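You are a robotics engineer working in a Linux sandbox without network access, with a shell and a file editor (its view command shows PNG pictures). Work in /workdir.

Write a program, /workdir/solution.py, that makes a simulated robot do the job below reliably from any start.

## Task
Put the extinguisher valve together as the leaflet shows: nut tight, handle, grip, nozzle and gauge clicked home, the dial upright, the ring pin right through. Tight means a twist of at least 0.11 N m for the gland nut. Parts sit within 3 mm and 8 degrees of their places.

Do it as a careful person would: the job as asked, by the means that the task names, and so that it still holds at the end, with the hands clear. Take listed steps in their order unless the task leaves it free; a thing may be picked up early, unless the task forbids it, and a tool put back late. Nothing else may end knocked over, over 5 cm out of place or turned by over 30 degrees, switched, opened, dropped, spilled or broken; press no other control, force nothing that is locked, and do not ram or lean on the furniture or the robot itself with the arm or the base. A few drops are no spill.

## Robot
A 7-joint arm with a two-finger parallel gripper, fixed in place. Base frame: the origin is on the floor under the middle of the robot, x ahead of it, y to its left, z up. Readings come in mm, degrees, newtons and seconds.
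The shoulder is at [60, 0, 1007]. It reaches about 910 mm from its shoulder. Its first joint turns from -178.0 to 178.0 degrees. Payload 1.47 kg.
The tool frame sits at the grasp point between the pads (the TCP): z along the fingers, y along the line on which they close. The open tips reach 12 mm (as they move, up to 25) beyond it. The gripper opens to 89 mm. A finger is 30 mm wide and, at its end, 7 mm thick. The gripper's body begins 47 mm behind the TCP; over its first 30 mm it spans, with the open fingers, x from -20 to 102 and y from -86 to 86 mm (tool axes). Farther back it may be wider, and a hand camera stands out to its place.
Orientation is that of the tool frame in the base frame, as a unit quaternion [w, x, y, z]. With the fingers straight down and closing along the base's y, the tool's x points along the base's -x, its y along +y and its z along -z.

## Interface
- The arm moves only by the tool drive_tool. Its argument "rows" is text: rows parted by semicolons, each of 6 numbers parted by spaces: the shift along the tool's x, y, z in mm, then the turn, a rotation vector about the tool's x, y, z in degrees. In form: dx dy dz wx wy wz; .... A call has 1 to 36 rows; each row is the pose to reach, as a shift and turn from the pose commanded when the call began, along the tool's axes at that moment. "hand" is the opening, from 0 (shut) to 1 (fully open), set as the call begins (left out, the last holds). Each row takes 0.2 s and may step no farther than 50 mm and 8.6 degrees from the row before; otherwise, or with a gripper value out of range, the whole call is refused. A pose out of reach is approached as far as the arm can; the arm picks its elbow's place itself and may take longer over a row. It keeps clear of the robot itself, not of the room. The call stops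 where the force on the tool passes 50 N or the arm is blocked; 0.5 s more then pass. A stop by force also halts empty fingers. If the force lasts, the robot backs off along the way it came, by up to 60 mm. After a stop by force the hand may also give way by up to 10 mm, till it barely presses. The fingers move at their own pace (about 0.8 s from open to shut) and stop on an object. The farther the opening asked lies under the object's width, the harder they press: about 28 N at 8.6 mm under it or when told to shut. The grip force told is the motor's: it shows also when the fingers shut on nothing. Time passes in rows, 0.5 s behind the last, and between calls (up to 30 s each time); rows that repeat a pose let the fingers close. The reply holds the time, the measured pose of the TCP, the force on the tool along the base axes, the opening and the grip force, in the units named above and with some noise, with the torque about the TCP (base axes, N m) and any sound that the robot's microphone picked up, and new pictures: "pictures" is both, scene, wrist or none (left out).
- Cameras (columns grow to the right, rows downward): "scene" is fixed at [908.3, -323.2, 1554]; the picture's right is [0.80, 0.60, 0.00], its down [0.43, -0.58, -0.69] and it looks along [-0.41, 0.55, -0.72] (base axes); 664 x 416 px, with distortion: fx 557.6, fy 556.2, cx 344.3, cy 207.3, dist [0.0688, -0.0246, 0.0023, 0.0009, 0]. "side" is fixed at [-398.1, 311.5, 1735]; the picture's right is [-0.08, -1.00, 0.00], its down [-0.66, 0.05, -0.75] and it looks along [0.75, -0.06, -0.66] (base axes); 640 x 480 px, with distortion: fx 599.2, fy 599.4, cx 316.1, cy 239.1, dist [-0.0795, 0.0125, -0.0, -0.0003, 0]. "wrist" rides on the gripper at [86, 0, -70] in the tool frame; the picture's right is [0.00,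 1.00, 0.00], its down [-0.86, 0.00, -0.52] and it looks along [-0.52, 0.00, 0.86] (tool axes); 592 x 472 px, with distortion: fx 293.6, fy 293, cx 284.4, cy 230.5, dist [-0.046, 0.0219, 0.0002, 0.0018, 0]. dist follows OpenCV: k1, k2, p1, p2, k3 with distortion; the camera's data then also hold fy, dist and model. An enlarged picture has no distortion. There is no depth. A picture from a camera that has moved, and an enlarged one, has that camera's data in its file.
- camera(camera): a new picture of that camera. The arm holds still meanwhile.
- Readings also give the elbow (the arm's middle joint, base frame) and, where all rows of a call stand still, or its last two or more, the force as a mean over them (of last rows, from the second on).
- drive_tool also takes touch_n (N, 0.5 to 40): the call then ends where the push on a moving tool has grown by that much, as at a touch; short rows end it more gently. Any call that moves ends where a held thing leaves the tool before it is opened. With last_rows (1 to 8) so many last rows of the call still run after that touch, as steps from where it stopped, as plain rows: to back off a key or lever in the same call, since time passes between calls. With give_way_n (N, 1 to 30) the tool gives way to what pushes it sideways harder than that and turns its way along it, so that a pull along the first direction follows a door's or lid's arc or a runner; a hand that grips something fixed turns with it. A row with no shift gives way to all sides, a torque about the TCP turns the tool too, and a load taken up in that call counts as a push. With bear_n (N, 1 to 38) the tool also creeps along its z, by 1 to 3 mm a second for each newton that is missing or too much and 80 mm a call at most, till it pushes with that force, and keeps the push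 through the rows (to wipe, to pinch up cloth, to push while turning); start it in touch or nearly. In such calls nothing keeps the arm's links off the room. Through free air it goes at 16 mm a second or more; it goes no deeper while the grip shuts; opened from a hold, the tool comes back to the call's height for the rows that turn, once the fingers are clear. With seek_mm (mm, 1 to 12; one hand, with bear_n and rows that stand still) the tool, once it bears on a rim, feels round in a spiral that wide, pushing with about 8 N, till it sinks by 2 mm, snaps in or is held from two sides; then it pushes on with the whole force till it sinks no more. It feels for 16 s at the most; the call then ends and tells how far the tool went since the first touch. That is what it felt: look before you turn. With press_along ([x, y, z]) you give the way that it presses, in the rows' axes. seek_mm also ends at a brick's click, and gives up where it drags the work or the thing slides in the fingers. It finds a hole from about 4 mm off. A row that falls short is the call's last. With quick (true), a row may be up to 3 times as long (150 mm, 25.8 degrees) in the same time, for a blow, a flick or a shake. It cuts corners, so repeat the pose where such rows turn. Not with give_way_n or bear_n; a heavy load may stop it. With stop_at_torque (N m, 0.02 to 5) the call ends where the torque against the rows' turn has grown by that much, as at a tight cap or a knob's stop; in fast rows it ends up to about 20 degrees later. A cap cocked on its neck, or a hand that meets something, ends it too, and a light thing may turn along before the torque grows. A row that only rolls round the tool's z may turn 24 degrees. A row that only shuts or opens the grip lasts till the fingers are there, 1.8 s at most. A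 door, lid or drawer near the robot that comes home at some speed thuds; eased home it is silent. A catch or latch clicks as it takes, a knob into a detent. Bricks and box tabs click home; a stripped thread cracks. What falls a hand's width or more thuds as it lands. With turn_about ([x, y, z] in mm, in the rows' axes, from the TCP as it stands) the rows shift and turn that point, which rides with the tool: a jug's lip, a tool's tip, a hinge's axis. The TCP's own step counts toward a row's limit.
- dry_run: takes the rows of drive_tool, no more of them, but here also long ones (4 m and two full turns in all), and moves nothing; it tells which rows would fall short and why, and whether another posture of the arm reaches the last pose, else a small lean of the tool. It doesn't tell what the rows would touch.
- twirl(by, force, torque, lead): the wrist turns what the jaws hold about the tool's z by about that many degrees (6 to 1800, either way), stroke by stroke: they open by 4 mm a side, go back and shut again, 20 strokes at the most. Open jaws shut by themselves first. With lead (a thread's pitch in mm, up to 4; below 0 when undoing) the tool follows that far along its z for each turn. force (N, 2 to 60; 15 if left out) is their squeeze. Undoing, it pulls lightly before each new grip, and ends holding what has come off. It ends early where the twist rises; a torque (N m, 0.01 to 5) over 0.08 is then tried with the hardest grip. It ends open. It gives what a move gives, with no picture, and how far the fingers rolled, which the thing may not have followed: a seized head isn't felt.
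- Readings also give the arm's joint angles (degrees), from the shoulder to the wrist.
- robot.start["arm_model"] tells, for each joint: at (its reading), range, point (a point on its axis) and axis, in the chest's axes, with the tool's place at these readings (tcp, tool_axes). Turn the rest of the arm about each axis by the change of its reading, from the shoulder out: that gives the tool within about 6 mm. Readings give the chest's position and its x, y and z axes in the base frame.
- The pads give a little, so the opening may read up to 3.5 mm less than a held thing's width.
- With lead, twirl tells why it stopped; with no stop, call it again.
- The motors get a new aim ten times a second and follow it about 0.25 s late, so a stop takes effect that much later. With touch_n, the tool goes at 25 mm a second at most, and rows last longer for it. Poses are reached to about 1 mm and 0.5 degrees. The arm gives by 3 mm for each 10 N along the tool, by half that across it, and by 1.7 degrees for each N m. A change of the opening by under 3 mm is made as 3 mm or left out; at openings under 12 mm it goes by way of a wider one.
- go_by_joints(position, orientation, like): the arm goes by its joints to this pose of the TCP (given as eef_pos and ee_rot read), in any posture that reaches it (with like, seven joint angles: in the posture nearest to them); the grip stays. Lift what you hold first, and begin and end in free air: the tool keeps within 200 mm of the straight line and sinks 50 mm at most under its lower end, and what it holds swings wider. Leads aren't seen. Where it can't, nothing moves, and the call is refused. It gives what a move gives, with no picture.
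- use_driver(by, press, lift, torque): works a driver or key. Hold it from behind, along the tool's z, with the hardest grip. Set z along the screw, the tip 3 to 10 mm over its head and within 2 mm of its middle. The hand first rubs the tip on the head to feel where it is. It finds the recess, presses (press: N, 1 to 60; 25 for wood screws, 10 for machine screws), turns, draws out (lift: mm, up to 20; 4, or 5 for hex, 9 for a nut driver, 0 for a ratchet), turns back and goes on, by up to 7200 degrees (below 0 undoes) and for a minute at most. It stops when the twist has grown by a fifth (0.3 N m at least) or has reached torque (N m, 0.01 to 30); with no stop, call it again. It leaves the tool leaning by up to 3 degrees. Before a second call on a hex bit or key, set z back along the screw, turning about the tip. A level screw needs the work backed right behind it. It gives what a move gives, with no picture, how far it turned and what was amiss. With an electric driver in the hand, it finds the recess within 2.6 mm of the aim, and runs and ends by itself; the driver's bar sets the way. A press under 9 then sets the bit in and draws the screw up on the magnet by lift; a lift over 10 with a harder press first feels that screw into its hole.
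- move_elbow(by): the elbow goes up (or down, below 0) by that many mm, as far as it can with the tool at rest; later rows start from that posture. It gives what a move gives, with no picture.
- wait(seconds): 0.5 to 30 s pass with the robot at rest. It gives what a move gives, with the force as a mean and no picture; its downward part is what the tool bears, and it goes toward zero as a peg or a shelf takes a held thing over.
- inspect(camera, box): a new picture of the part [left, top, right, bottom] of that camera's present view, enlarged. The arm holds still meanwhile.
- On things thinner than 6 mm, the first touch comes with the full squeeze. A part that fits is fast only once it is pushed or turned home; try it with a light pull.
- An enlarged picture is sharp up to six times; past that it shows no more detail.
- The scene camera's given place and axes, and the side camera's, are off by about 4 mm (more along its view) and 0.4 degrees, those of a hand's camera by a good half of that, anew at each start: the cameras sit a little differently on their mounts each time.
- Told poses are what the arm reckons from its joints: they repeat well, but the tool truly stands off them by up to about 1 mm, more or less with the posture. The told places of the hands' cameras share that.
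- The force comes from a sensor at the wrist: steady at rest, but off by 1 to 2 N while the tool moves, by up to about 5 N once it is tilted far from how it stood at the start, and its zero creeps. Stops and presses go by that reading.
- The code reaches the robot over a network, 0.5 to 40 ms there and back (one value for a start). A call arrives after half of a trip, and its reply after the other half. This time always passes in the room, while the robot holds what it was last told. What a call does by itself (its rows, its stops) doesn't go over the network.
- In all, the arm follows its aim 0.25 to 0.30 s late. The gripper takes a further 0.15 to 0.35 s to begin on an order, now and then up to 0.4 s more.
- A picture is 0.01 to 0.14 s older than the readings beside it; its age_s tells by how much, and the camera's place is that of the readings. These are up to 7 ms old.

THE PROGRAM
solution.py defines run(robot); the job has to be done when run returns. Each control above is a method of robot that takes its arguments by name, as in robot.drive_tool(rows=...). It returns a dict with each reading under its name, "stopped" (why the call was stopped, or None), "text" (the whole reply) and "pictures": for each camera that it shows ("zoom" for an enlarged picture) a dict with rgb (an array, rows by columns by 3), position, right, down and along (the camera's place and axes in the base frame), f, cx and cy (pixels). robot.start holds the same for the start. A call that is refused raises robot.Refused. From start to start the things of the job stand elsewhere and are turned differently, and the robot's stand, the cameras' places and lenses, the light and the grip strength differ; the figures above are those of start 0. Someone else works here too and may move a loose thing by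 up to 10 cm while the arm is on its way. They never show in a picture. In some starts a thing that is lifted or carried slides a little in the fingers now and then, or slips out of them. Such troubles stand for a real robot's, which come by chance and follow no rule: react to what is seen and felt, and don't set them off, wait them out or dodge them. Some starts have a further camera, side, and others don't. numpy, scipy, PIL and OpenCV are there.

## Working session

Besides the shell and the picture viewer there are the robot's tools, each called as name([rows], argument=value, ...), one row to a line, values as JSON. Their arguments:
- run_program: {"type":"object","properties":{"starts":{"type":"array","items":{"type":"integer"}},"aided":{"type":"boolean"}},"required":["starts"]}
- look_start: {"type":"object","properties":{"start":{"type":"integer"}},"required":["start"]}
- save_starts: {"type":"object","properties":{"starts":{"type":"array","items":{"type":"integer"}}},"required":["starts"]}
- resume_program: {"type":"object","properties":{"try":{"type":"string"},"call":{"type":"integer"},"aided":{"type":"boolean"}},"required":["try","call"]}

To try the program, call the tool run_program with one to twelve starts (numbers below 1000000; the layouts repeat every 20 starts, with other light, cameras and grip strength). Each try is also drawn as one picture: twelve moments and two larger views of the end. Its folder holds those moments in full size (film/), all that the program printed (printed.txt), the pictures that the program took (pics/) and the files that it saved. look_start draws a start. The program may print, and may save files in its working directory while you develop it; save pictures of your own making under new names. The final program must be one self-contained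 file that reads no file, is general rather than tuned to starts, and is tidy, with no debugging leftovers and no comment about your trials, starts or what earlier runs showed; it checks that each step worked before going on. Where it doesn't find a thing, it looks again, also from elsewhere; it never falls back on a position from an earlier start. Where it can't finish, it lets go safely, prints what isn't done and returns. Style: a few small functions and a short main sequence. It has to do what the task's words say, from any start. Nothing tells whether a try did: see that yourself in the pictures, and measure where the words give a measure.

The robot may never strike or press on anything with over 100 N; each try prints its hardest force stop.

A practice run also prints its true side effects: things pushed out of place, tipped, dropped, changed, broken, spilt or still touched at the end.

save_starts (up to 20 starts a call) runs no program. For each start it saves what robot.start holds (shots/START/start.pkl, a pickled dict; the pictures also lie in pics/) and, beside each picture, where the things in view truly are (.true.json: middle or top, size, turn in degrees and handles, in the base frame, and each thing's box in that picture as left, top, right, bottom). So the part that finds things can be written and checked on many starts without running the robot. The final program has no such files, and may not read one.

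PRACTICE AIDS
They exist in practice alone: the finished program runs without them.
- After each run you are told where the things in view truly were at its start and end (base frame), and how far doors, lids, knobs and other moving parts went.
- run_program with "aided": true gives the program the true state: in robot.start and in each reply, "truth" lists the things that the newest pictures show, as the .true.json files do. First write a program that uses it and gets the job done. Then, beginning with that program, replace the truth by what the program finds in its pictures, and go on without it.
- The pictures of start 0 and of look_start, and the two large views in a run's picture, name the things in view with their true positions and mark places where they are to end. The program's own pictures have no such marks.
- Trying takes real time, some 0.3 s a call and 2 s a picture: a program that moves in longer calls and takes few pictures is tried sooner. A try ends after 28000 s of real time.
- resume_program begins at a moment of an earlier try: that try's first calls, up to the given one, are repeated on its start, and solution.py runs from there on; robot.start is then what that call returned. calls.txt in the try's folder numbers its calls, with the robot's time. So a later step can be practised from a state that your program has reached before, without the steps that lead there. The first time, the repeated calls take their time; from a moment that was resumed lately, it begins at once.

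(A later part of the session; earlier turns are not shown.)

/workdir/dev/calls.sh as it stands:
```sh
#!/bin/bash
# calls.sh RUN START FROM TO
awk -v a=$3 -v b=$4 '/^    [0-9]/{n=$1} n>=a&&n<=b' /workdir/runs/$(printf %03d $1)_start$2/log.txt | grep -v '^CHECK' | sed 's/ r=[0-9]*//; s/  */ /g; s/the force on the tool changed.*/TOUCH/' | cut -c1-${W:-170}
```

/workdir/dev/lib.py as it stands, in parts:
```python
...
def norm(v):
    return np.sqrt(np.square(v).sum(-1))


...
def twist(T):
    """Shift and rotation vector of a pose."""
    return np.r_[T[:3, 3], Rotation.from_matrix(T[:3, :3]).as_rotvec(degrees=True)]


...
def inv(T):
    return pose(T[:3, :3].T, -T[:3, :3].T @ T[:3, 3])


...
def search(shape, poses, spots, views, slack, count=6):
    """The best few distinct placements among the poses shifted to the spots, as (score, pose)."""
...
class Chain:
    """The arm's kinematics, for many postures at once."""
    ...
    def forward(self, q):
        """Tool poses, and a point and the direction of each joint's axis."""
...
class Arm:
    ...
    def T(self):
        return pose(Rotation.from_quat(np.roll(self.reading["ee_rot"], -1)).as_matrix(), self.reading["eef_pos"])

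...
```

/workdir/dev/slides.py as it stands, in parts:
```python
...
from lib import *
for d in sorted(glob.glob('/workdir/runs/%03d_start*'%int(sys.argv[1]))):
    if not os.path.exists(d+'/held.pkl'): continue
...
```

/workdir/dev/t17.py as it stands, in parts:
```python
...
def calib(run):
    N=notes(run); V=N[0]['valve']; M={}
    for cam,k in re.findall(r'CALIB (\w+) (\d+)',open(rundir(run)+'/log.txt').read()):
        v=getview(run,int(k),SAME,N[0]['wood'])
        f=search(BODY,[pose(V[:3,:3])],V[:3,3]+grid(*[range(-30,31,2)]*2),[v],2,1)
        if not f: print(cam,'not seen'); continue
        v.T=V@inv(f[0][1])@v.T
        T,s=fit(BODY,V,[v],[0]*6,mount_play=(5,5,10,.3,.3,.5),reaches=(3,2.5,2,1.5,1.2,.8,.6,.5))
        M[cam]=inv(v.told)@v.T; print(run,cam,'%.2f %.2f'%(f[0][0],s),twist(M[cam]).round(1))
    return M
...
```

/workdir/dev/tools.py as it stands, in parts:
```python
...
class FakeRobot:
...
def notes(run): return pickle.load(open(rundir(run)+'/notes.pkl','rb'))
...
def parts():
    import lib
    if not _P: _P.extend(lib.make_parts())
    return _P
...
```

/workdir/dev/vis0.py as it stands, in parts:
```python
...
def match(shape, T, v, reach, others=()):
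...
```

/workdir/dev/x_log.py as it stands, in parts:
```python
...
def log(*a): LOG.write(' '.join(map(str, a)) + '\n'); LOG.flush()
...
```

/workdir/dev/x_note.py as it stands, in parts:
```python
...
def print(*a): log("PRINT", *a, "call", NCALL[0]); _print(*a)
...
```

View /workdir/v/a.png

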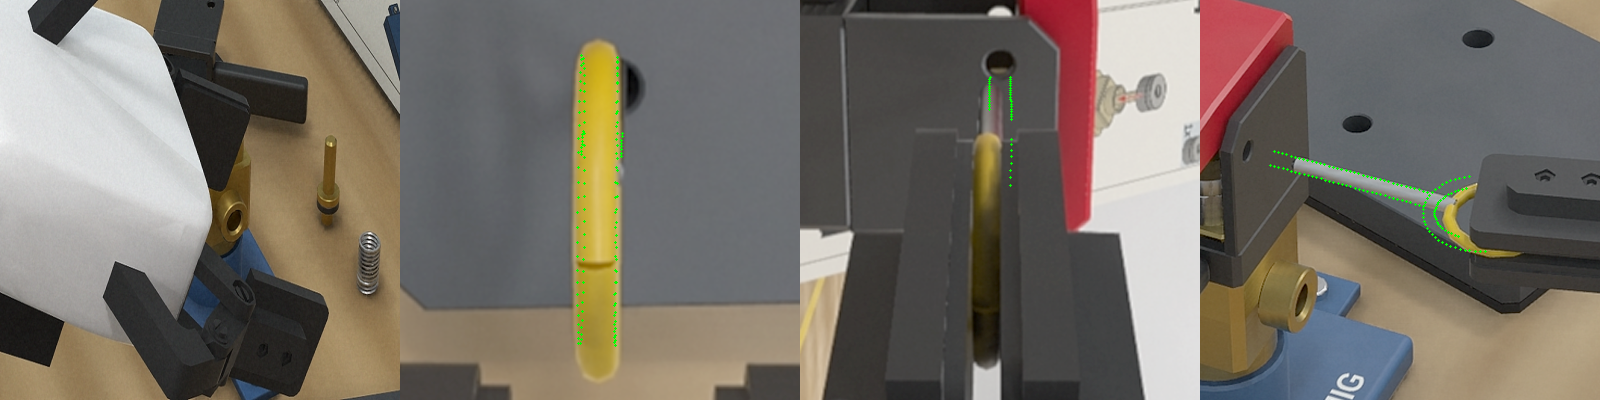

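```bash
cd /workdir; f() { W=125 dev/calls.sh 24 $1 $2 $3 | sed 's/\[drive\] t=[0-9.]* //; s/tool \[[^]]*\]//; s/\[ /[/g' | grep -v picture; }; f 0 455 490; f 0 514 517; f 2 457 485; f 5 372 384; dev/py - <<'E'
from tools import *
for n in notes((24,5)):
    if n['what']=='final': print(n['truth']['name'],n['truth']['size'],(parts()[n['part']].shape.cloud.max(0)-parts()[n['part']].shape.cloud.min(0)).round(1))
E
```

```text
 455 [83.4 -9.6 77.1] w 20.5 F [-0.1 -0.1 -0.2] | [67. 0. 60.] 90/-135.0  
 456 [73.8 -10. 78.5] w 20.5 F [0.3 -0.1 -0.1] | [57. -0. 61.] 90/-135.0  stopped in ro
 left 7.6 call 456
 457 [67.7 -5.7 77.2] w 18.4 F [7.7 -0.7 -0.3] | [55. 3. 59.] 93/-126.0  [('the tool wen
 458 [67.8 -5.8 77. ] w 18.4 F [1.1 0.1 -0.4] | [55. 3. 59.] 94/-126.0  stopped in row 2
 459 [67.7 -6.4 77.1] w 18.4 F [1.1 -0.8 -0.8] | [56. 3. 59.] 94/-127.0  stopped in row 
 left 1.9 call 459
 460 [67.5 -6.7 77.2] w 18.4 F [4.2 0. -0.8] | [56. 3. 59.] 94/-127.0  
 461 [67.5 -6.8 77.4] w 18.4 F [6.1 0.2 -1.2] | [56. 3. 59.] 93/-127.0  
 462 [67.3 -6.9 77.5] w 18.4 F [8.4 -0.5 -0.3] | [56. 3. 59.] 93/-128.0  
 463 [67.2 -7.1 77.6] w 18.4 F [10.3 -0.1 -0.6] | [56. 3. 60.] 93/-128.0  
 464 [66.9 -7.2 77.6] w 18.4 F [12.4 0.1 -0.1] | [55. 2. 60.] 93/-128.0  
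 465 [66.4 -7.3 77.6] w 18.4 F [14.5 -1.6 0.6] | [55. 2. 60.] 93/-128.0  
 466 [66.3 -7.3 77.6] w 18.4 F [16.4 -1.9 0.4] | [55. 2. 60.] 93/-128.0  
 467 [64.9 -7.5 77.4] w 18.4 F [17.8 -1. -0.2] | [54. 2. 59.] 94/-128.0  
 468 [64.7 -7.6 77.2] w 18.4 F [20.2 -1.4 -0.1] | [54. 2. 59.] 94/-128.0  
 469 [64.4 -7.5 77.2] w 18.4 F [21.9 -1.2 -0.7] | [54. 2. 59.] 94/-128.0  
 470 [64.3 -7.6 77.1] w 18.4 F [23.8 -1.2 -1. ] | [54. 2. 59.] 94/-128.0  
 471 [63.2 -7.1 76.2] w 18.4 F [25.8 -0.5 -2.5] | [53. 3. 59.] 95/-127.0  
 472 [62.8 -7.2 76. ] w 18.4 F [27.5 -0.1 -2.8] | [53. 3. 58.] 96/-126.0  
 473 [62.8 -7.1 76. ] w 18.4 F [1.5 -0.5 -0.6] | [53. 3. 58.] 96/-126.0  
 pressed -1.8 call 473
 474 [62.4 -7. 75.9] w 27.7 F [0.3 0.3 -0.2] | [53. 3. 58.] 96/-126.0 
 475 [88.6 -22.5 103.1] w 27.7 F [0.1 0.2 0.1] | [53. 3. 58.] 96/-126.0 
 476 [88.8 -22.4 102.2] w 9.7 F [0.1 0.2 -0.1] | [53. 3. 58.] 96/-126.0 
 477 [88.6 -22.5 136.3] w 9.7 F [0. 0.3 -0.2] | [53. 3. 58.] 96/-126.0 
 478 [go_by] t=837.9 [125.2 -3.7 138.9] w 9.7 F [-0.1 0.2 -0.3] | [53. 3. 58.] 96/-126.0 
 479 [123.8 -3.4 67.3] w 9.7 F [0.1 -0.2 -0. ] | [53. 3. 58.] 96/-126.0 
 480 [123.9 -3.4 66.7] w 9.7 F [0. 0.1 -0.2] | [53. 3. 58.] 96/-126.0 
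 481 [124.8 -3.8 66.9] w 9.7 F [0.1 0.1 -0.2] | [53. 3. 58.] 96/-126.0 
 482 [109.6 -4.4 66.5] w 9.7 F [1.3 -0. -0.4] | [53. 3. 59.] 95/-128.0 stopped in row 8: TOUCH
 tips at 4.8 call 482
 483 [109.3 -4.6 66.8] w 9.7 F [4. 0.2 -0.7] | [53. 1. 59.] 95/-128.0 
 484 [109.1 -5.3 67.3] w 9.7 F [6.3 0.1 -0.6] | [53. 1. 59.] 94/-129.0 
 485 [109.2 -4.9 66.6] w 9.7 F [9. -0.3 0.2] | [53. 1. 58.] 95/-128.0 
 486 [109.1 -5. 66.5] w 9.7 F [11.3 -0.3 -0.2] | [53. 1. 58.] 96/-128.0 
 487 [109. -5.3 66.6] w 9.7 F [14.2 0.1 -0.7] | [53. 1. 58.] 96/-128.0 
 488 [108.6 -6.2 67. ] w 9.7 F [16.6 -0.1 -0.7] | [53. 1. 59.] 95/-129.0 
 489 [108.8 -5.2 66.5] w 9.7 F [18.8 -1.5 -0.7] | [53. 1. 58.] 96/-128.0 
 490 [108.7 -5.4 66.8] w 9.7 F [21. -1.2 -1.2] | [53. 1. 58.] 96/-128.0 
 514 [124.3 -3.5 66.4] w 9.7 F [0.1 0.1 0.2] | [50. 2. 59.] 96/-128.0 
 515 [106.2 -3.7 66.8] w 9.7 F [2.7 0.6 0.3] | [50. 2. 59.] 96/-128.0 
 tips at 1.9 clicked call 515
 516 [105.9 -4.6 65.8] w 9.7 F [0.7 0.3 0.1] | [50. 1. 59.] 96/-129.0 
 517 [120.6 -4.3 66. ] w 9.7 F [0. -0. 0.2] | [50. 1. 59.] 96/-129.0 
PRINT the nozzle is not in its place; trying again call 517
 457 [78.8 0.4 82.4] w 21.1 F [0.3 0.1 0.8] | [65. -0. 60.] 90/47.0  
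 458 [70.4 -0.4 82.2] w 21.1 F [0.9 0.1 1.1] | [57. -0. 60.] 89/51.0  stopped in row 6: T
 left 8.6 call 458
 459 [58.3 0.4 74.7] w 19.5 F [7.7 0.6 0.8] | [51. 1. 56.] 100/-10.0  [('the tool went si
 460 [58.3 0.5 74.6] w 19.5 F [0.9 -0.4 1.1] | [51. 1. 56.] 100/-10.0  stopped in row 2:
 461 [58.2 0.4 74.8] w 19.5 F [5.2 0.6 0. ] | [51. 1. 56.] 99/-10.0  
 left -2.9 call 461
 462 [58.1 0.2 75. ] w 19.5 F [7.9 1.4 -1.2] | [51. 1. 56.] 99/-9.0  
 463 [58.2 0.3 75.1] w 19.5 F [0.9 0.1 1.1] | [51. 1. 56.] 99/-9.0  
 pressed -2.9 call 463
 464 [58.2 0.3 75.1] w 27.9 F [0.3 0. 1.2] | [51. 1. 56.] 99/-9.0 
 465 [70.9 -1.2 113.3] w 27.9 F [0.1 0.1 0.9] | [51. 1. 56.] 99/-9.0 
 466 [70.9 -1.2 113.3] w 9.9 F [0.1 0. 0.9] | [51. 1. 56.] 99/-9.0 
 467 [70.7 -1.2 133.1] w 9.9 F [0.3 0.1 0.8] | [51. 1. 56.] 99/-9.0 
 468 [go_by] t=885.5 [119.3 -0.3 133.9] w 9.9 F [0.1 0.1 1. ] | [51. 1. 56.] 99/-9.0 
 469 [118.7 0.1 78.3] w 9.9 F [0.2 0.1 1.3] | [51. 1. 56.] 99/-9.0 
 470 [118.7 0.2 78.8] w 9.9 F [0.2 0. 1.3] | [51. 1. 56.] 99/-9.0 
 471 [102. 0.1 79.6] w 9.9 F [1.4 0. 1.3] | [51. 1. 57.] 97/-5.0 stopped in row 8: TOUCH
 tips at 3.3 call 471
 472 [101.8 -0. 80. ] w 9.9 F [3.6 0.3 1. ] | [51. 1. 57.] 97/-4.0 
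 473 [101.6 -0.4 80.3] w 9.9 F [6.2 0.8 1.2] | [51. 1. 57.] 97/-3.0 
 474 [101.3 -0.4 80.5] w 9.9 F [9.6 0.6 1.5] | [51. 1. 57.] 97/-3.0 
 475 [101.1 -1. 81.3] w 9.9 F [12.2 0.8 1.6] | [51. 1. 57.] 96/0.0 
 476 [100.4 -0.6 80.8] w 9.9 F [14.4 0.4 2. ] | [50. 1. 57.] 97/-3.0 
 477 [100.2 -0.3 80.7] w 9.9 F [16.1 -0.3 2.3] | [50. 1. 57.] 97/-3.0 
 478 [100.1 -0.4 80.6] w 9.9 F [19.1 -0.5 3. ] | [50. 1. 57.] 97/-5.0 
 479 [98.7 -0.5 81. ] w 9.9 F [21. -0.1 3.1] | [48. 1. 57.] 97/-4.0 snap 
 480 [99. -0.4 81.3] w 9.9 F [2. 0.1 1.1] | [48. 1. 57.] 97/-2.0 
 481 [113.5 -1. 80.2] w 9.9 F [0.3 0.1 1. ] | [48. 1. 57.] 97/-2.0 
 482 [112.9 -0.6 229.2] w 9.9 F [0.5 -0.1 0.9] | [48. 1. 57.] 97/-2.0 
 483 [go_by] t=906.0 [-78.3 -16.5 229.4] w 9.9 F [0.4 -0.1 0.8] | [48. 1. 57.] 97/-2.0 
 484 [-78.1 -16.7 193.2] w 9.9 F [0.2 -0.1 1.1] | [48. 1. 57.] 97/-2.0 
 485 [-78. -16.6 193.3] w 88.7 F [0.3 0. 0.9] | [48. 1. 57.] 97/-2.0 
 372 [82.3 5.6 81.6] w 20.0 F [0.5 0.1 -0.5] | [66. -0. 61.] 90/45.0  
 373 [71.7 5.5 82.2] w 20.0 F [0.4 -0.7 -0.8] | [55. -1. 61.] 89/47.0  stopped in row 6
 left 6.3 call 373
 374 [71.6 5.4 82.5] w 20.0 F [3.4 -0.8 -0.7] | [55. -1. 61.] 89/47.0  
 375 [71.6 5.4 82.3] w 20.0 F [5.9 1. -0.1] | [55. -1. 61.] 89/47.0  
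 376 [71.3 5.4 82.4] w 20.0 F [8.4 0.2 0. ] | [55. -1. 61.] 89/47.0  
 377 [70.8 5.3 82.4] w 20.0 F [11.3 0.5 -0.1] | [54. -0. 62.] 89/48.0  
 378 [70. 5.3 82.9] w 20.0 F [13.2 -0.3 0.1] | [54. -1. 62.] 89/48.0  
 379 [69.6 5.2 83. ] w 20.0 F [15.4 0.1 0.1] | [53. -0. 62.] 89/49.0  
 380 [69.1 5.4 82.9] w 20.0 F [17.8 -1. 1.8] | [53. -0. 62.] 89/49.0  
 381 [68.5 5.3 83. ] w 20.0 F [20. 0. 0.8] | [52. -1. 62.] 88/49.0  
 382 [67.8 5. 83.2] w 20.0 F [22.6 0.1 0.5] | [52. -1. 62.] 88/49.0  
 383 [64.1 5.4 81.9] w 19.6 F [20.5 -1.8 1.3] | [49. -0. 61.] 90/46.0  snap 
 384 [64.1 5.5 81.9] w 19.6 F [1.3 -0.7 -0.1] | [49. -0. 61.] 90/46.0  
 pressed -0.9 clicked call 384
valve spring [14.0, 14.0, 24.0] [13.5 13.8 23. ]
valve stem [16.0, 16.0, 44.0] [15.4 15.8 44. ]
gland nut [26.0, 26.0, 16.0] [25.9 26.6 16. ]
carrying handle [115.0, 38.0, 54.0] [114.   37.6  54. ]
squeeze grip [116.0, 28.0, 16.0] [115.6  27.6  15.8]
ring pin [31.0, 4.0, 75.0] [28.6  3.8 73.8]
pressure gauge [30.0, 30.0, 25.0] [29.2 30.  24.7]
nozzle [23.0, 23.0, 55.0] [22.4 23.  55.2]
```

```bash
cd /workdir; cat > dev/seeks.py <<'E'
"""seeks.py RUN: where parts first caught and where they then went in (hand, valve frame)"""
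import sys,re,glob,numpy as np
for d in sorted(glob.glob('/workdir/runs/%03d_start*'%int(sys.argv[1]))):
    pos=None;seq=[];name=None
    for l in open(d+'/log.txt'):
        m=re.match(r'    \d+ \[\w+\] .*?\[(.*?)\] w .*?(?:\| \[(.*?)\] (\S+))?(?: tool|$)',l)
        if m: pos=np.array(m[1].split(),float); tr=re.search(r'\| \[(.*?)\] (\S+)',l)
        if l.startswith('PLAN'): name=l.split(' rest')[0].split()[-1]
        if l.startswith('  host'): seq=[]
        if l.startswith(('  left','  pressed')): seq.append((l.split()[1],pos,tr and ' '.join(tr[1].split())+' '+tr[2]))
        if l.startswith('  final') and seq:
            if len(seq)>1+(name in('handle','grip','gauge','nozzle')): print(d[-8:],name,'; '.join('%s %s [%s]'%(s,(p-seq[0][1]).round(1) if i else '',t) for i,(s,p,t) in enumerate(seq)).replace('  ',' '))
            seq=[]
E
python3 dev/seeks.py 24 | cut -c1-200
```

```text
4_start0 handle 9.5 [-32. -0. 115. 0/-45.0]; 1.8 [-1.3 0.3 -7.7] [-33. -0. 106. 2/-45.0]; -3.4 [ -0.5 -0.9 -13. ] [-32. -0. 105. 0/-45.0]
4_start0 grip 6.4 [-30. -0. 139. 5/-44.0]; 1.9 [ 1. -0.4 -4.5] [-29. -0. 135. 4/-45.0]; -1.3 [ 0.2 -0.4 -7.7] [-30. -1. 132. 1/-45.0]
4_start0 pin 8.5 [-13. -22. 120. 90/-48.0]; -2.0 [ 0.3 10.5 0.7] [-12. -11. 120. 90/-47.0]
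4_start0 gauge 6.8 [-0. -39. 60. 89/-45.0]; 1.3 [ 0.3 5.5 -0.1] [0. -33. 61. 90/-45.0]; -0.0 [-0.1 6.8 0.4] [0. -32. 61. 90/-45.0]
4_start0 nozzle 7.6 [57. -0. 61. 90/-135.0]; 1.9 [-6.1 3.6 -1.4] [56. 3. 59. 94/-127.0]; -1.8 [-11.  2.9 -2.5] [53. 3. 58. 96/-126.0]
_start13 handle 13.3 [-31. 1. 116. 1/-45.0]; 2.5 [ -1.5  0.7 -10.9] [-34. 1. 105. 1/-45.0]; 0.8 [ -1.7  0.5 -12.6] [-34. 1. 104. 0/-45.0]
_start13 gauge 5.3 [-1. -37. 60. 90/-41.0]; 0.5 [-1.  4.8 0.6] [-1. -32. 60. 89/-45.0]; -3.1 [-1.  8.4 0.6] [-1. -32. 60. 89/-47.0]
_start18 handle 9.7 [-31. 0. 115. 0/-90.0]; 2.4 [-2.8 0.5 -7.3] [-34. 0. 106. 2/-90.0]; 0.2 [-1.6 0.1 -9.5] [-33. 0. 105. 0/-90.0]
4_start2 handle 10.5 [-34. 1. 114. 0/-45.0]; 2.4 [ 1.  0.5 -8.1] [-33. 2. 106. 0/-45.0]; 1.1 [ 0.3 0.2 -9.4] [-33. 2. 104. 0/-45.0]
4_start2 pin 37.3 [-12. -53. 118. 90/135.0]; -6.9 [-1.5 44.2 2.3] [-13. -10. 120. 89/134.0]
4_start2 nozzle 8.6 [57. -0. 60. 89/51.0]; -2.9 [-12.2  0.8 -7.4] [51. 1. 56. 99/-10.0]; -2.9 [-12.2  0.7 -7.1] [51. 1. 56. 99/-9.0]
4_start3 stem 10.2 [-1. 0. 111. 1/-99.0]; -0.9 [ -1.4 -2.4 -11.1] [-1. -1. 102. 4/-96.0]
4_start3 handle 10.2 [-33. -1. 114. 0/-90.0]; 2.1 [ 0.8 -0.1 -8.2] [-33. 0. 106. 0/-90.0]; 0.6 [ 1. -0.4 -9.7] [-33. -1. 105. 0/-90.0]
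4_start5 handle 9.1 [-32. -0. 114. 0/-45.0]; 0.7 [-1.2 -1.2 -8.4] [-33. -1. 106. 1/-45.0]; -0.7 [-0.4 -1. -9.8] [-33. -1. 105. 0/-45.0]
4_start5 gauge 8.1 [1. -40. 59. 90/-45.0]; 1.5 [-0.2 6.5 1.5] [-0. -33. 61. 90/-45.0]; -3.0 [-0.3 11.1 1.4] [-0. -33. 61. 89/-46.0]
```

```bash
cd /workdir; grep -h REFUSED runs/02[2-4]*/log.txt | sed 's/go_by_joints was refused: //; s/array//g; s/  */ /g' | cut -c1-290; W=125 dev/calls.sh 24 0 274 280; W=125 dev/calls.sh 24 13 626 632; W=125 dev/calls.sh 24 18 237 242
```

```text
 REFUSED 278 it found no way there; nothing moved from q [ 23.9 42.5 -12.9 39.3 -5.1 90.5 54.8] {'position': ([ 594.31, 263.17, 1072.49]), 'orientation': ([ 0.24, -0.58, 0.69, 0.36]), 'like': ([13.83, 17.22, -6.31, 90.86, 55.33, 78.19, 92.58])}
 REFUSED 308 it found no way there; nothing moved from q [ 23.3 42.1 -12.7 39.3 -3.6 90.9 55.5] {'position': ([ 595.24, 262.26, 1077.58]), 'orientation': ([ 0.25, -0.57, 0.69, 0.37]), 'like': ([13.45, 17.15, -6.3 , 90.57, 56.06, 78.67, 92.89])}
 REFUSED 630 it found no way there; nothing moved from q [ 7.8 45.9 3.2 55.5 -23.2 58.1 -132.5] {'position': ([421.86, 381.55, 987.7 ]), 'orientation': ([-0.13, 0.84, -0.48, -0.23]), 'like': ([ 36.47, 7.39, -1.61, 109.01, 33.71, 65.03, 79.9 ])}
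 REFUSED 240 it found no way there; nothing moved from q [-13.3 18.8 2.8 92.5 -5. 89.1 -26.6] {'position': ([550.58, -56.5 , 931.37]), 'orientation': ([ 0.41, 0.58, -0.58, 0.41]), 'like': ([ 33.4 , 24.7 , -15.96, 110.91, -57.92, 84.46, 135.46])}
 274 [drive] t=508.2 [150.4 -22.9 114. ] w 13.0 F [-0.1 -0.4 0.2] | [167. -24. 41.] 4/-41.0 
 275 [drive] t=510.9 [158.5 -23.2 84.9] w 13.0 F [-0.1 0.1 0.2] | [167. -24. 41.] 4/-41.0 
 276 [drive] t=512.1 [158.5 -23.7 84.8] w 4.0 F [-0.2 -0.7 0. ] | [166. -25. 41.] 3/-41.0 
 277 [drive] t=513.2 [158.6 -23.2 109.9] w 4.0 F [-0.1 -0.3 0.1] | [167. -24. 67.] 2/-41.0 tool [-4.1 0.7 43.7] 
 278 [drive] t=515.5 [158.4 -22.5 340.5] w 4.0 F [ 0.1 -0.1 -0.4] | [166. -23. 297.] 2/-41.0 tool [-4.6 0.6 44.2] 
 REFUSED 278 go_by_joints was refused: it found no way there; nothing moved from q [ 23.9 42.5 -12.9 39.3 -5.1 90.5 54.8] {'p
PRINT go_by_joints was refused: it found no way there; nothing moved; trying again call 278
 279 [go_by] t=517.0 [158.6 -23.4 185.9] w 4.0 F [ 0.3 -0.4 0.4] | [166. -23. 143.] 2/-40.0 tool [-4.6 -0.1 43.5] 
 280 [drive] t=520.7 [158.8 -24.9 107.1] w 4.0 F [-0.2 -0.2 0.3] | [167. -25. 64.] 2/-40.0 tool [-4.3 0.5 43.8] 
 626 [drive] t=1264.0 [280.9 36.7 60.8] w 39.1 F [-0.1 -0.1 0.5] | [286. 41. 14.] 90/60.0 
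 627 [drive] t=1266.7 [294.6 40.5 34.3] w 39.1 F [ 0.1 -0.2 0.1] | [286. 41. 14.] 90/60.0 
 628 [drive] t=1268.0 [294.4 40.5 34.4] w 29.7 F [ 0. -0.3 0.2] | [287. 39. 14.] 90/60.0 
 629 [drive] t=1269.2 [294.2 40. 59.4] w 29.7 F [-0.1 -0.4 0.1] | [286. 39. 39.] 90/60.0 tool [17. 1.8 14.3] 
 630 [drive] t=1271.3 [294.8 40.7 237. ] w 29.7 F [ 0.1 -0.3 0.3] | [287. 39. 216.] 90/60.0 tool [16.7 0.8 15.1] 
 REFUSED 630 go_by_joints was refused: it found no way there; nothing moved from q [ 7.8 45.9 3.2 55.5 -23.2 58.1 -132.5] {'p
PRINT go_by_joints was refused: it found no way there; nothing moved; trying again call 630
 631 [go_by] t=1272.3 [294.1 42.6 142.2] w 29.7 F [-0. -0. 0.3] | [287. 41. 122.] 90/60.0 tool [16.4 0.9 14.4] 
 632 [drive] t=1276.3 [292.9 39.8 55.5] w 29.7 F [ 0.1 -0.3 -0. ] | [285. 39. 35.] 90/60.0 tool [16.7 1.1 14.5] 
 237 [drive] t=474.3 [-125.8 88.4 57.6] w 54.8 F [-0.6 -1. 0.5] | [-96. 93. 17.] 90/106.0 
 238 [drive] t=476.2 [-125.8 88.5 57.8] w 45.9 F [-0.6 -1. 0.4] | [-95. 93. 18.] 90/106.0 
 239 [drive] t=477.3 [-126.4 87.9 82.8] w 45.9 F [-0.3 -1.1 -0. ] | [-96. 92. 43.] 90/106.0 tool [ 8.5 34.6 35.9] 
 240 [drive] t=479.7 [-126.7 88.5 208.4] w 45.9 F [-0.5 -1. -0. ] | [-96. 93. 168.] 90/106.0 tool [ 8.9 35.2 36.3] 
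 REFUSED 240 go_by_joints was refused: it found no way there; nothing moved from q [-13.3 18.8 2.8 92.5 -5. 89.1 -26.6] {'pos
PRINT go_by_joints was refused: it found no way there; nothing moved; trying again call 240
 241 [go_by] t=481.4 [-126.3 88.9 164.2] w 45.9 F [-0.5 -0.9 -0.2] | [-95. 93. 124.] 90/105.0 tool [ 8.8 35.3 36.5] 
 242 [drive] t=485.4 [-127.1 87.9 79.8] w 45.9 F [-0.6 -0.9 -0. ] | [-96. 92. 40.] 90/105.0 tool [ 8.7 35. 36.1] 
```

```bash
cd /workdir; dev/py - <<'E'
from tools import *
from lib import *
for s,a,b in ((0,[23.9,42.5,-12.9,39.3,-5.1,90.5,54.8],[13.83,17.22,-6.31,90.86,55.33,78.19,92.58]),(13,[7.8,45.9,3.2,55.5,-23.2,58.1,-132.5],[36.47,7.39,-1.61,109.01,33.71,65.03,79.9]),(18,[-13.3,18.8,2.8,92.5,-5.,89.1,-26.6],[33.4,24.7,-15.96,110.91,-57.92,84.46,135.46])):
    ch=Chain(FakeRobot(s).start); T=ch.forward(np.linspace(a,b,21))[0]; P=T[:,:3,3]
    print(s,'dev',norm(P-np.linspace(P[0],P[-1],21)).max().round(),'sink',(min(P[0,2],P[-1,2])-P[:,2].min()).round(),'rot',norm(twist(inv(T[0])@T[-1])[3:]).round(), ch.low,ch.high)
E
```

```text
0 dev 28.0 sink 18.0 rot 89.0 [-175. -116. -175.   -3. -175.  -95. -175.] [175. 118. 175. 181. 175. 178. 175.]
13 dev 50.0 sink 10.0 rot 149.0 [-175. -116. -175.   -3. -175.  -95. -175.] [175. 118. 175. 181. 175. 178. 175.]
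18 dev 37.0 sink 12.0 rot 133.0 [-175. -116. -175.   -3. -175.  -95. -175.] [175. 118. 175. 181. 175. 178. 175.]
```

```bash
cd /workdir; f() { W=135 dev/calls.sh 24 $1 $2 $3 | sed 's/\[drive\] t=[0-9.]* //; s/\[ /[/g' | grep -v picture; }; f 18 440 476; f 0 243 258
```

```text
 440 [-181.6 -108.8 35.2] w 36.5 F [-0.4 -0.7 0.5] | [-168. -64. 8.] 0/164.0 
 441 [-181.6 -108.8 35.2] w 28.4 F [-0.3 -0.6 0.5] | [-167. -64. 8.] 0/164.0 
 442 [-182.2 -108.7 60. ] w 28.4 F [-0.4 -0.4 0.2] | [-168. -64. 33.] 0/164.0 tool [51.8 -0.2 14.5] 
 443 [-181.9 -108.6 187.4] w 28.4 F [-0.3 -0.5 -0. ] | [-168. -64. 160.] 0/164.0 tool [51.7 -0.5 14.8] 
 444 [go_by] t=824.3 [17.1 -0.3 186.3] w 28.4 F [0.2 -0.4 0.7] | [-29. -1. 159.] 3/-90.0 tool [51.4 -0.8 15. ] 
 445 [16.4 0.1 175.8] w 28.4 F [0.3 -0.4 0.6] | [-30. -1. 149.] 3/-90.0 tool [51.6 -1.2 14.4] 
 446 [16.5 0.1 175.9] w 28.4 F [0.2 -0.4 0.7] | [-30. -1. 149.] 3/-90.0 tool [51.7 -1.2 14.5] 
 inhand grip p133 0.91 moved [0.1 -0.3 0.3] turn [-0. 0.2 0.2] err [-0.6 -0.9 0.8] tilt 3/0
 host p135 0.00 moved [0. 0. 0.] turn [0. 0. 0.]
 450 [16.5 0.1 175.9] w 28.4 F [0.1 -0.4 0.7] | [-30. 0. 149.] 3/-90.0 tool [51.7 -0.2 14.5] 
 451 [16.3 0.9 161.4] w 28.4 F [-0.4 -1.8 3.7] | [-30. 1. 134.] 3/-90.0 tool [51.6 -0.1 15.1] stopped in row 8: TOUCH
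 left 1.6 call 451
 452 [16.4 0.9 161. ] w 28.4 F [-0.9 -1.2 5.7] | [-30. 0. 134.] 3/-90.0 tool [51.6 -0.9 14.7] 
 453 [16.4 0.9 160.5] w 28.4 F [-0.1 -1.6 8.8] | [-30. 1. 133.] 3/-90.0 tool [51.7 -0.1 15.1] 
 454 [16.5 1.1 160.4] w 28.4 F [-0.6 -3. 12.4] | [-30. 1. 133.] 3/-90.0 tool [51.8 -0.3 15. ] 
 455 [16.5 1.1 160.2] w 28.4 F [-1.8 -3.9 17.3] | [-30. 1. 133.] 3/-90.0 tool [51.8 -0.2 14.8] 
 456 [16.5 1. 160.2] w 28.4 F [-1. -2.9 19.9] | [-30. 1. 133.] 2/-90.0 tool [51.8 -0.1 14.7] 
 457 [16.4 1. 160.2] w 28.4 F [-0.3 -4.1 24.3] | [-30. 1. 133.] 2/-90.0 tool [51.7 -0.2 14.6] 
 458 [16.4 1. 160.1] w 28.4 F [-0.9 -3.8 27.4] | [-30. 1. 133.] 2/-90.0 tool [51.7 -0.2 14.6] 
 459 [16.5 1. 160.1] w 28.1 F [-2. -4.4 32. ] | [-30. 1. 133.] 2/-90.0 tool [51.8 -0.2 14.5] 
 460 [16.4 0.9 160. ] w 28.1 F [-0.8 -4.8 35.1] | [-30. 1. 133.] 2/-90.0 tool [51.7 -0.1 14.4] 
 461 [16.4 0.8 160.1] w 28.1 F [0. -4.5 39. ] | [-30. 1. 133.] 2/-90.0 tool [51.7 -0.1 14.4] 
 462 [16.4 0.8 160. ] w 28.1 F [-0.8 -4.3 42.2] | [-30. 1. 133.] 2/-90.0 tool [51.7 -0.1 14.3] 
 463 [16.1 0.6 160.9] w 28.1 F [-0. -0.5 4.1] | [-30. 0. 134.] 2/-90.0 tool [51.4 -0.8 14.3] 
 pressed 1.1 call 463
 464 [16. -0.3 159.9] w 37.3 F [0.3 -0.5 0.9] | [-35. 0. 118.] 23/-90.0 
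 465 [5.1 0.3 199.1] w 37.3 F [0.1 -0.5 0.8] | [-35. 0. 118.] 23/-90.0 
 466 [5.4 0.1 197.9] w 18.1 F [0.1 -0.5 0.9] | [-35. 0. 118.] 23/-90.0 
 467 [go_by] t=848.3 [28.5 -0.2 188.4] w 18.1 F [0.2 -0.5 1. ] | [-35. 0. 118.] 23/-90.0 
 468 [26.9 0.4 188. ] w 18.1 F [0.1 -0.5 1. ] | [-35. 0. 118.] 23/-90.0 
 469 [28.3 -0.4 187.9] w 18.1 F [0.3 -0.7 1. ] | [-35. 0. 118.] 23/-90.0 
 470 [28.1 -0.4 168.1] w 18.1 F [0.4 -0.4 1. ] | [-35. 0. 118.] 23/-90.0 
 tips at 0.2 call 470
 471 [28.2 -0.2 166. ] w 18.1 F [0.3 -0.5 1. ] | [-35. 0. 118.] 23/-90.0 
 472 [28.1 -0.2 163.8] w 18.1 F [0.2 -0.4 1.1] | [-36. 0. 118.] 22/-90.0 
 473 [27.1 -0.5 163.5] w 18.1 F [0.3 -0.4 1. ] | [-36. 0. 118.] 22/-90.0 
 474 [27. 0. 178.7] w 18.1 F [0.3 -0.3 0.8] | [-36. 0. 118.] 22/-90.0 
PRINT the grip did not click; trying again call 474
 475 [17. 0.1 212.7] w 18.1 F [0.1 -0.5 0.8] | [-36. 0. 118.] 22/-90.0 
 476 [17.2 0.1 212.5] w 18.1 F [0.2 -0.5 0.9] | [-36. 0. 118.] 22/-90.0 
 243 [11.1 0.2 175.7] w 28.4 F [0.1 -0.3 -0.8] | [-30. 1. 149.] 4/-45.0 tool [40.6 0.2 27.1] 
 inhand grip p62 0.86 moved [0.2 0.1 0.4] turn [0. -0. -0.1] err [0.3 0.1 0.5] tilt 4/0
 host p64 0.00 moved [0. 0.1 -0. ] turn [-0. -0. -0.]
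 247 [11.2 0.2 175.6] w 28.4 F [-0.1 -0.5 -0.4] | [-30. 1. 149.] 4/-44.0 tool [40.7 0.7 26.9] 
 248 [10.6 0.1 165.7] w 28.4 F [-0.1 -0.4 0.1] | [-30. -0. 139.] 5/-44.0 tool [40.8 0. 27.1] stopped in row 7: TOUCH
 left 6.4 call 248
 249 [11.5 -0.4 161.3] w 28.1 F [-0.6 -1. 6. ] | [-29. -0. 135.] 4/-45.0 tool [40.2 0.3 26.7] stopped in row 3: it san
 250 [11.6 -0.3 161.2] w 28.1 F [-0.5 -0.8 3.2] | [-29. -0. 135.] 4/-45.0 tool [40.3 0.2 26.6] stopped in row 3: TOUCH
 left 1.9 call 250
 251 [11.4 -0.6 160.1] w 28.1 F [-0.5 -1.2 5.1] | [-29. -0. 134.] 4/-45.0 tool [40.2 0.5 26.5] 
 252 [11.4 -0.5 160. ] w 28.1 F [-0.9 -2.4 7.5] | [-29. -0. 134.] 4/-45.0 tool [40.2 0.4 26.3] 
 253 [11.5 -0.4 159.9] w 28.1 F [-1.4 -3.6 10.3] | [-29. -0. 133.] 4/-45.0 tool [40.3 0.3 27.2] 
 254 [11.6 -0.5 159.6] w 28.1 F [-1.6 -3.8 13.5] | [-29. -0. 133.] 4/-45.0 tool [40.3 0.3 27. ] 
 255 [11.4 -0.6 159.6] w 28.1 F [-0.7 -3.4 15.7] | [-29. -0. 133.] 4/-45.0 tool [40.2 0.3 27. ] 
 256 [11.1 -0.3 158.4] w 28.1 F [-2.2 -4.4 18.3] | [-30. -1. 133.] 2/-45.0 tool [40.7 -0.7 25.7] snap 
 257 [10.8 -0.3 158. ] w 28.1 F [-0.1 0.4 2.8] | [-30. -1. 132.] 1/-45.0 tool [40.5 -0.6 26.1] 
 pressed -1.3 clicked call 257
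 258 [10.8 -1.2 156.4] w 37.1 F [0. -0. 0.1] | [-30. -1. 132.] 0/-45.0 
```

```bash
cd /workdir; cat > dev/snaps.py <<'E'
import sys,re,glob,numpy as np,collections
R=collections.defaultdict(list)
for d in sorted(sum([glob.glob('/workdir/runs/%03d_start*'%int(a)) for a in sys.argv[1:]],[])):
    F=[];name=None
    for l in open(d+'/log.txt'):
        m=re.match(r'    \d+ .*? w (\S+) F \[(.*?)\]',l)
        if l.startswith('PLAN'): name=l.split(' rest')[0].split()[-1]
        if m:
            F.append(np.abs(np.array(m[2].split(),float)).max())
            if 'snap' in l: R[name].append('%s:%.0f%s'%(d.split('start')[1],max(F[-2:]),'' if 'tool' in l or int(d.split('/')[-1][:3])<24 else 't'))
for k,v in R.items(): print(k,*v)
E
python3 dev/snaps.py 23 24; grep -h "pregrasp grip\|PLAN grip" runs/024*/log.txt | sed 's/  */ /g' | cut -c1-140
```

```text
handle 2:24 0:28 13:25 18:23 2:26 3:28 5:17
grip 2:16 0:18 13:20 2:18 5:31
gauge 2:29 0:20 13:32t 2:28 5:32t
nozzle 2:28 0:35t 13:16 2:21t 5:23
PLAN grip rest 0 SEAT 2.4 w 27.8 tilts [4, 0] at [-205. -109. 7.] call 232
 pregrasp grip p61 0.88 moved [-0.5 0.5 0. ] turn [ 0. 0. -0.1] err [ 1.5 -0.4 0.6] tilt 0/4
PLAN grip rest 0 SEAT 2.4 w 27.8 tilts [2, 0] at [-217. -108. 6.] call 493
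 pregrasp grip p161 0.86 moved [-1.6 0.8 0. ] turn [ 0. 0. -0.3] err [0.9 2. 0.8] tilt 0/2
PLAN grip rest 0 SEAT 6.9 w 27.8 tilts [15, 15] at [-168. -65. 7.] call 433
 pregrasp grip p132 0.90 moved [ 0.8 -0.2 0. ] turn [-0. 0. 0.1] err [-0.6 0.7 0.9] tilt 0/3
PLAN grip rest 0 SEAT 3.6 w 27.8 tilts [0, 0] at [-137. -121. 8.] call 316
 pregrasp grip p84 0.90 moved [-0.1 -0.9 -0. ] turn [-0. 0. -0.1] err [ 0.1 1.3 -0.2] tilt 0/0
PLAN grip rest 0 SEAT 2.8 w 27.8 tilts [0, 0] at [-184. -108. 6.] call 212
 pregrasp grip p58 0.85 moved [-0. 0.6 0. ] turn [-0. 0. 0.1] err [ 0.5 -0.6 2.4] tilt 0/0
```

```bash
cd /workdir; f() { W=135 dev/calls.sh 24 $1 $2 $3 | sed 's/\[drive\] t=[0-9.]* //; s/\[ /[/g' | grep -v picture; }; grep -n "PLAN\|CHECK" runs/024_start5/log.txt | sed 's/  */ /g' | cut -c1-100 | sed -n '9,14p'; f 5 229 243
```

```text
195:CHECKPOINT handle 167
202:PLAN handle rest 0 SEAT 0.4 w 37.6 tilts [0, 0] at [-141. -19. 26.] call 173
243:CHECKPOINT grip 206
250:PLAN grip rest 0 SEAT 2.8 w 27.8 tilts [0, 0] at [-184. -108. 6.] call 212
290:CHECKPOINT ring pin 245
298:PLAN ring pin rest 0 SEAT 3.4 w 4 tilts [28, 89] at [142. 46. 39.] call 252
 229 [11. -0.2 159.2] w 28.0 F [-0.8 -0.5 2.8] | [-30. -1. 133.] 0/-45.0 tool [40.9 -0.5 25.6] 
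 230 [10.9 0.2 159.2] w 28.0 F [-0.6 -3.9 8.1] | [-31. -0. 133.] 0/-45.0 tool [41.6 -0.1 25.6] 
 231 [10.8 -0. 159.1] w 28.0 F [-0.6 -2.8 10.5] | [-31. -0. 133.] 0/-45.0 tool [41.5 0. 25.5] 
 232 [10.8 -0. 159.1] w 28.0 F [-0.2 -3.2 14.7] | [-31. -0. 133.] 0/-45.0 tool [41.4 -0. 25.6] 
 233 [10.9 -0.1 159. ] w 28.0 F [-1. -3.3 17.5] | [-31. -0. 133.] 0/-45.0 tool [41.5 0. 25.5] 
 234 [10.9 -0.1 158.9] w 28.0 F [-0.7 -4.2 21.5] | [-31. -0. 133.] 1/-45.0 tool [41.5 -0.1 25.4] 
 235 [10.7 -0.1 158.9] w 28.0 F [-0.1 -4.4 24.3] | [-31. -0. 133.] 1/-45.0 tool [41.4 -0.1 25.3] 
 236 [11.1 -0.2 158.7] w 28.0 F [-0.9 -5. 27. ] | [-31. -0. 133.] 1/-45.0 tool [41.7 -0. 25.1] 
 237 [11. -0.7 157.8] w 28.0 F [-0.7 -5.8 30.6] | [-30. -1. 132.] 0/-45.0 tool [41. -0.2 25.2] snap 
 238 [11. -0.6 157.8] w 28.0 F [-0.8 1.4 -0.7] | [-30. -1. 132.] 0/-45.0 tool [41. -0.2 25.1] 
 pressed -0.9 clicked call 238
 239 [11.7 -1.2 157.5] w 37.2 F [0.4 -0.2 -0.3] | [-30. -1. 132.] 0/-45.0 
 240 [11.7 -1.2 197.8] w 37.2 F [0.6 -0.2 -0.8] | [-30. -1. 132.] 0/-45.0 
 241 [go_by] t=459.9 [-88. -39.7 226.9] w 37.2 F [0.6 -0.3 -0.8] | [-30. -1. 132.] 0/-45.0 
 242 [-88. -39.7 227. ] w 88.8 F [0.6 -0.4 -0.7] | [-30. -1. 132.] 0/-45.0 
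```

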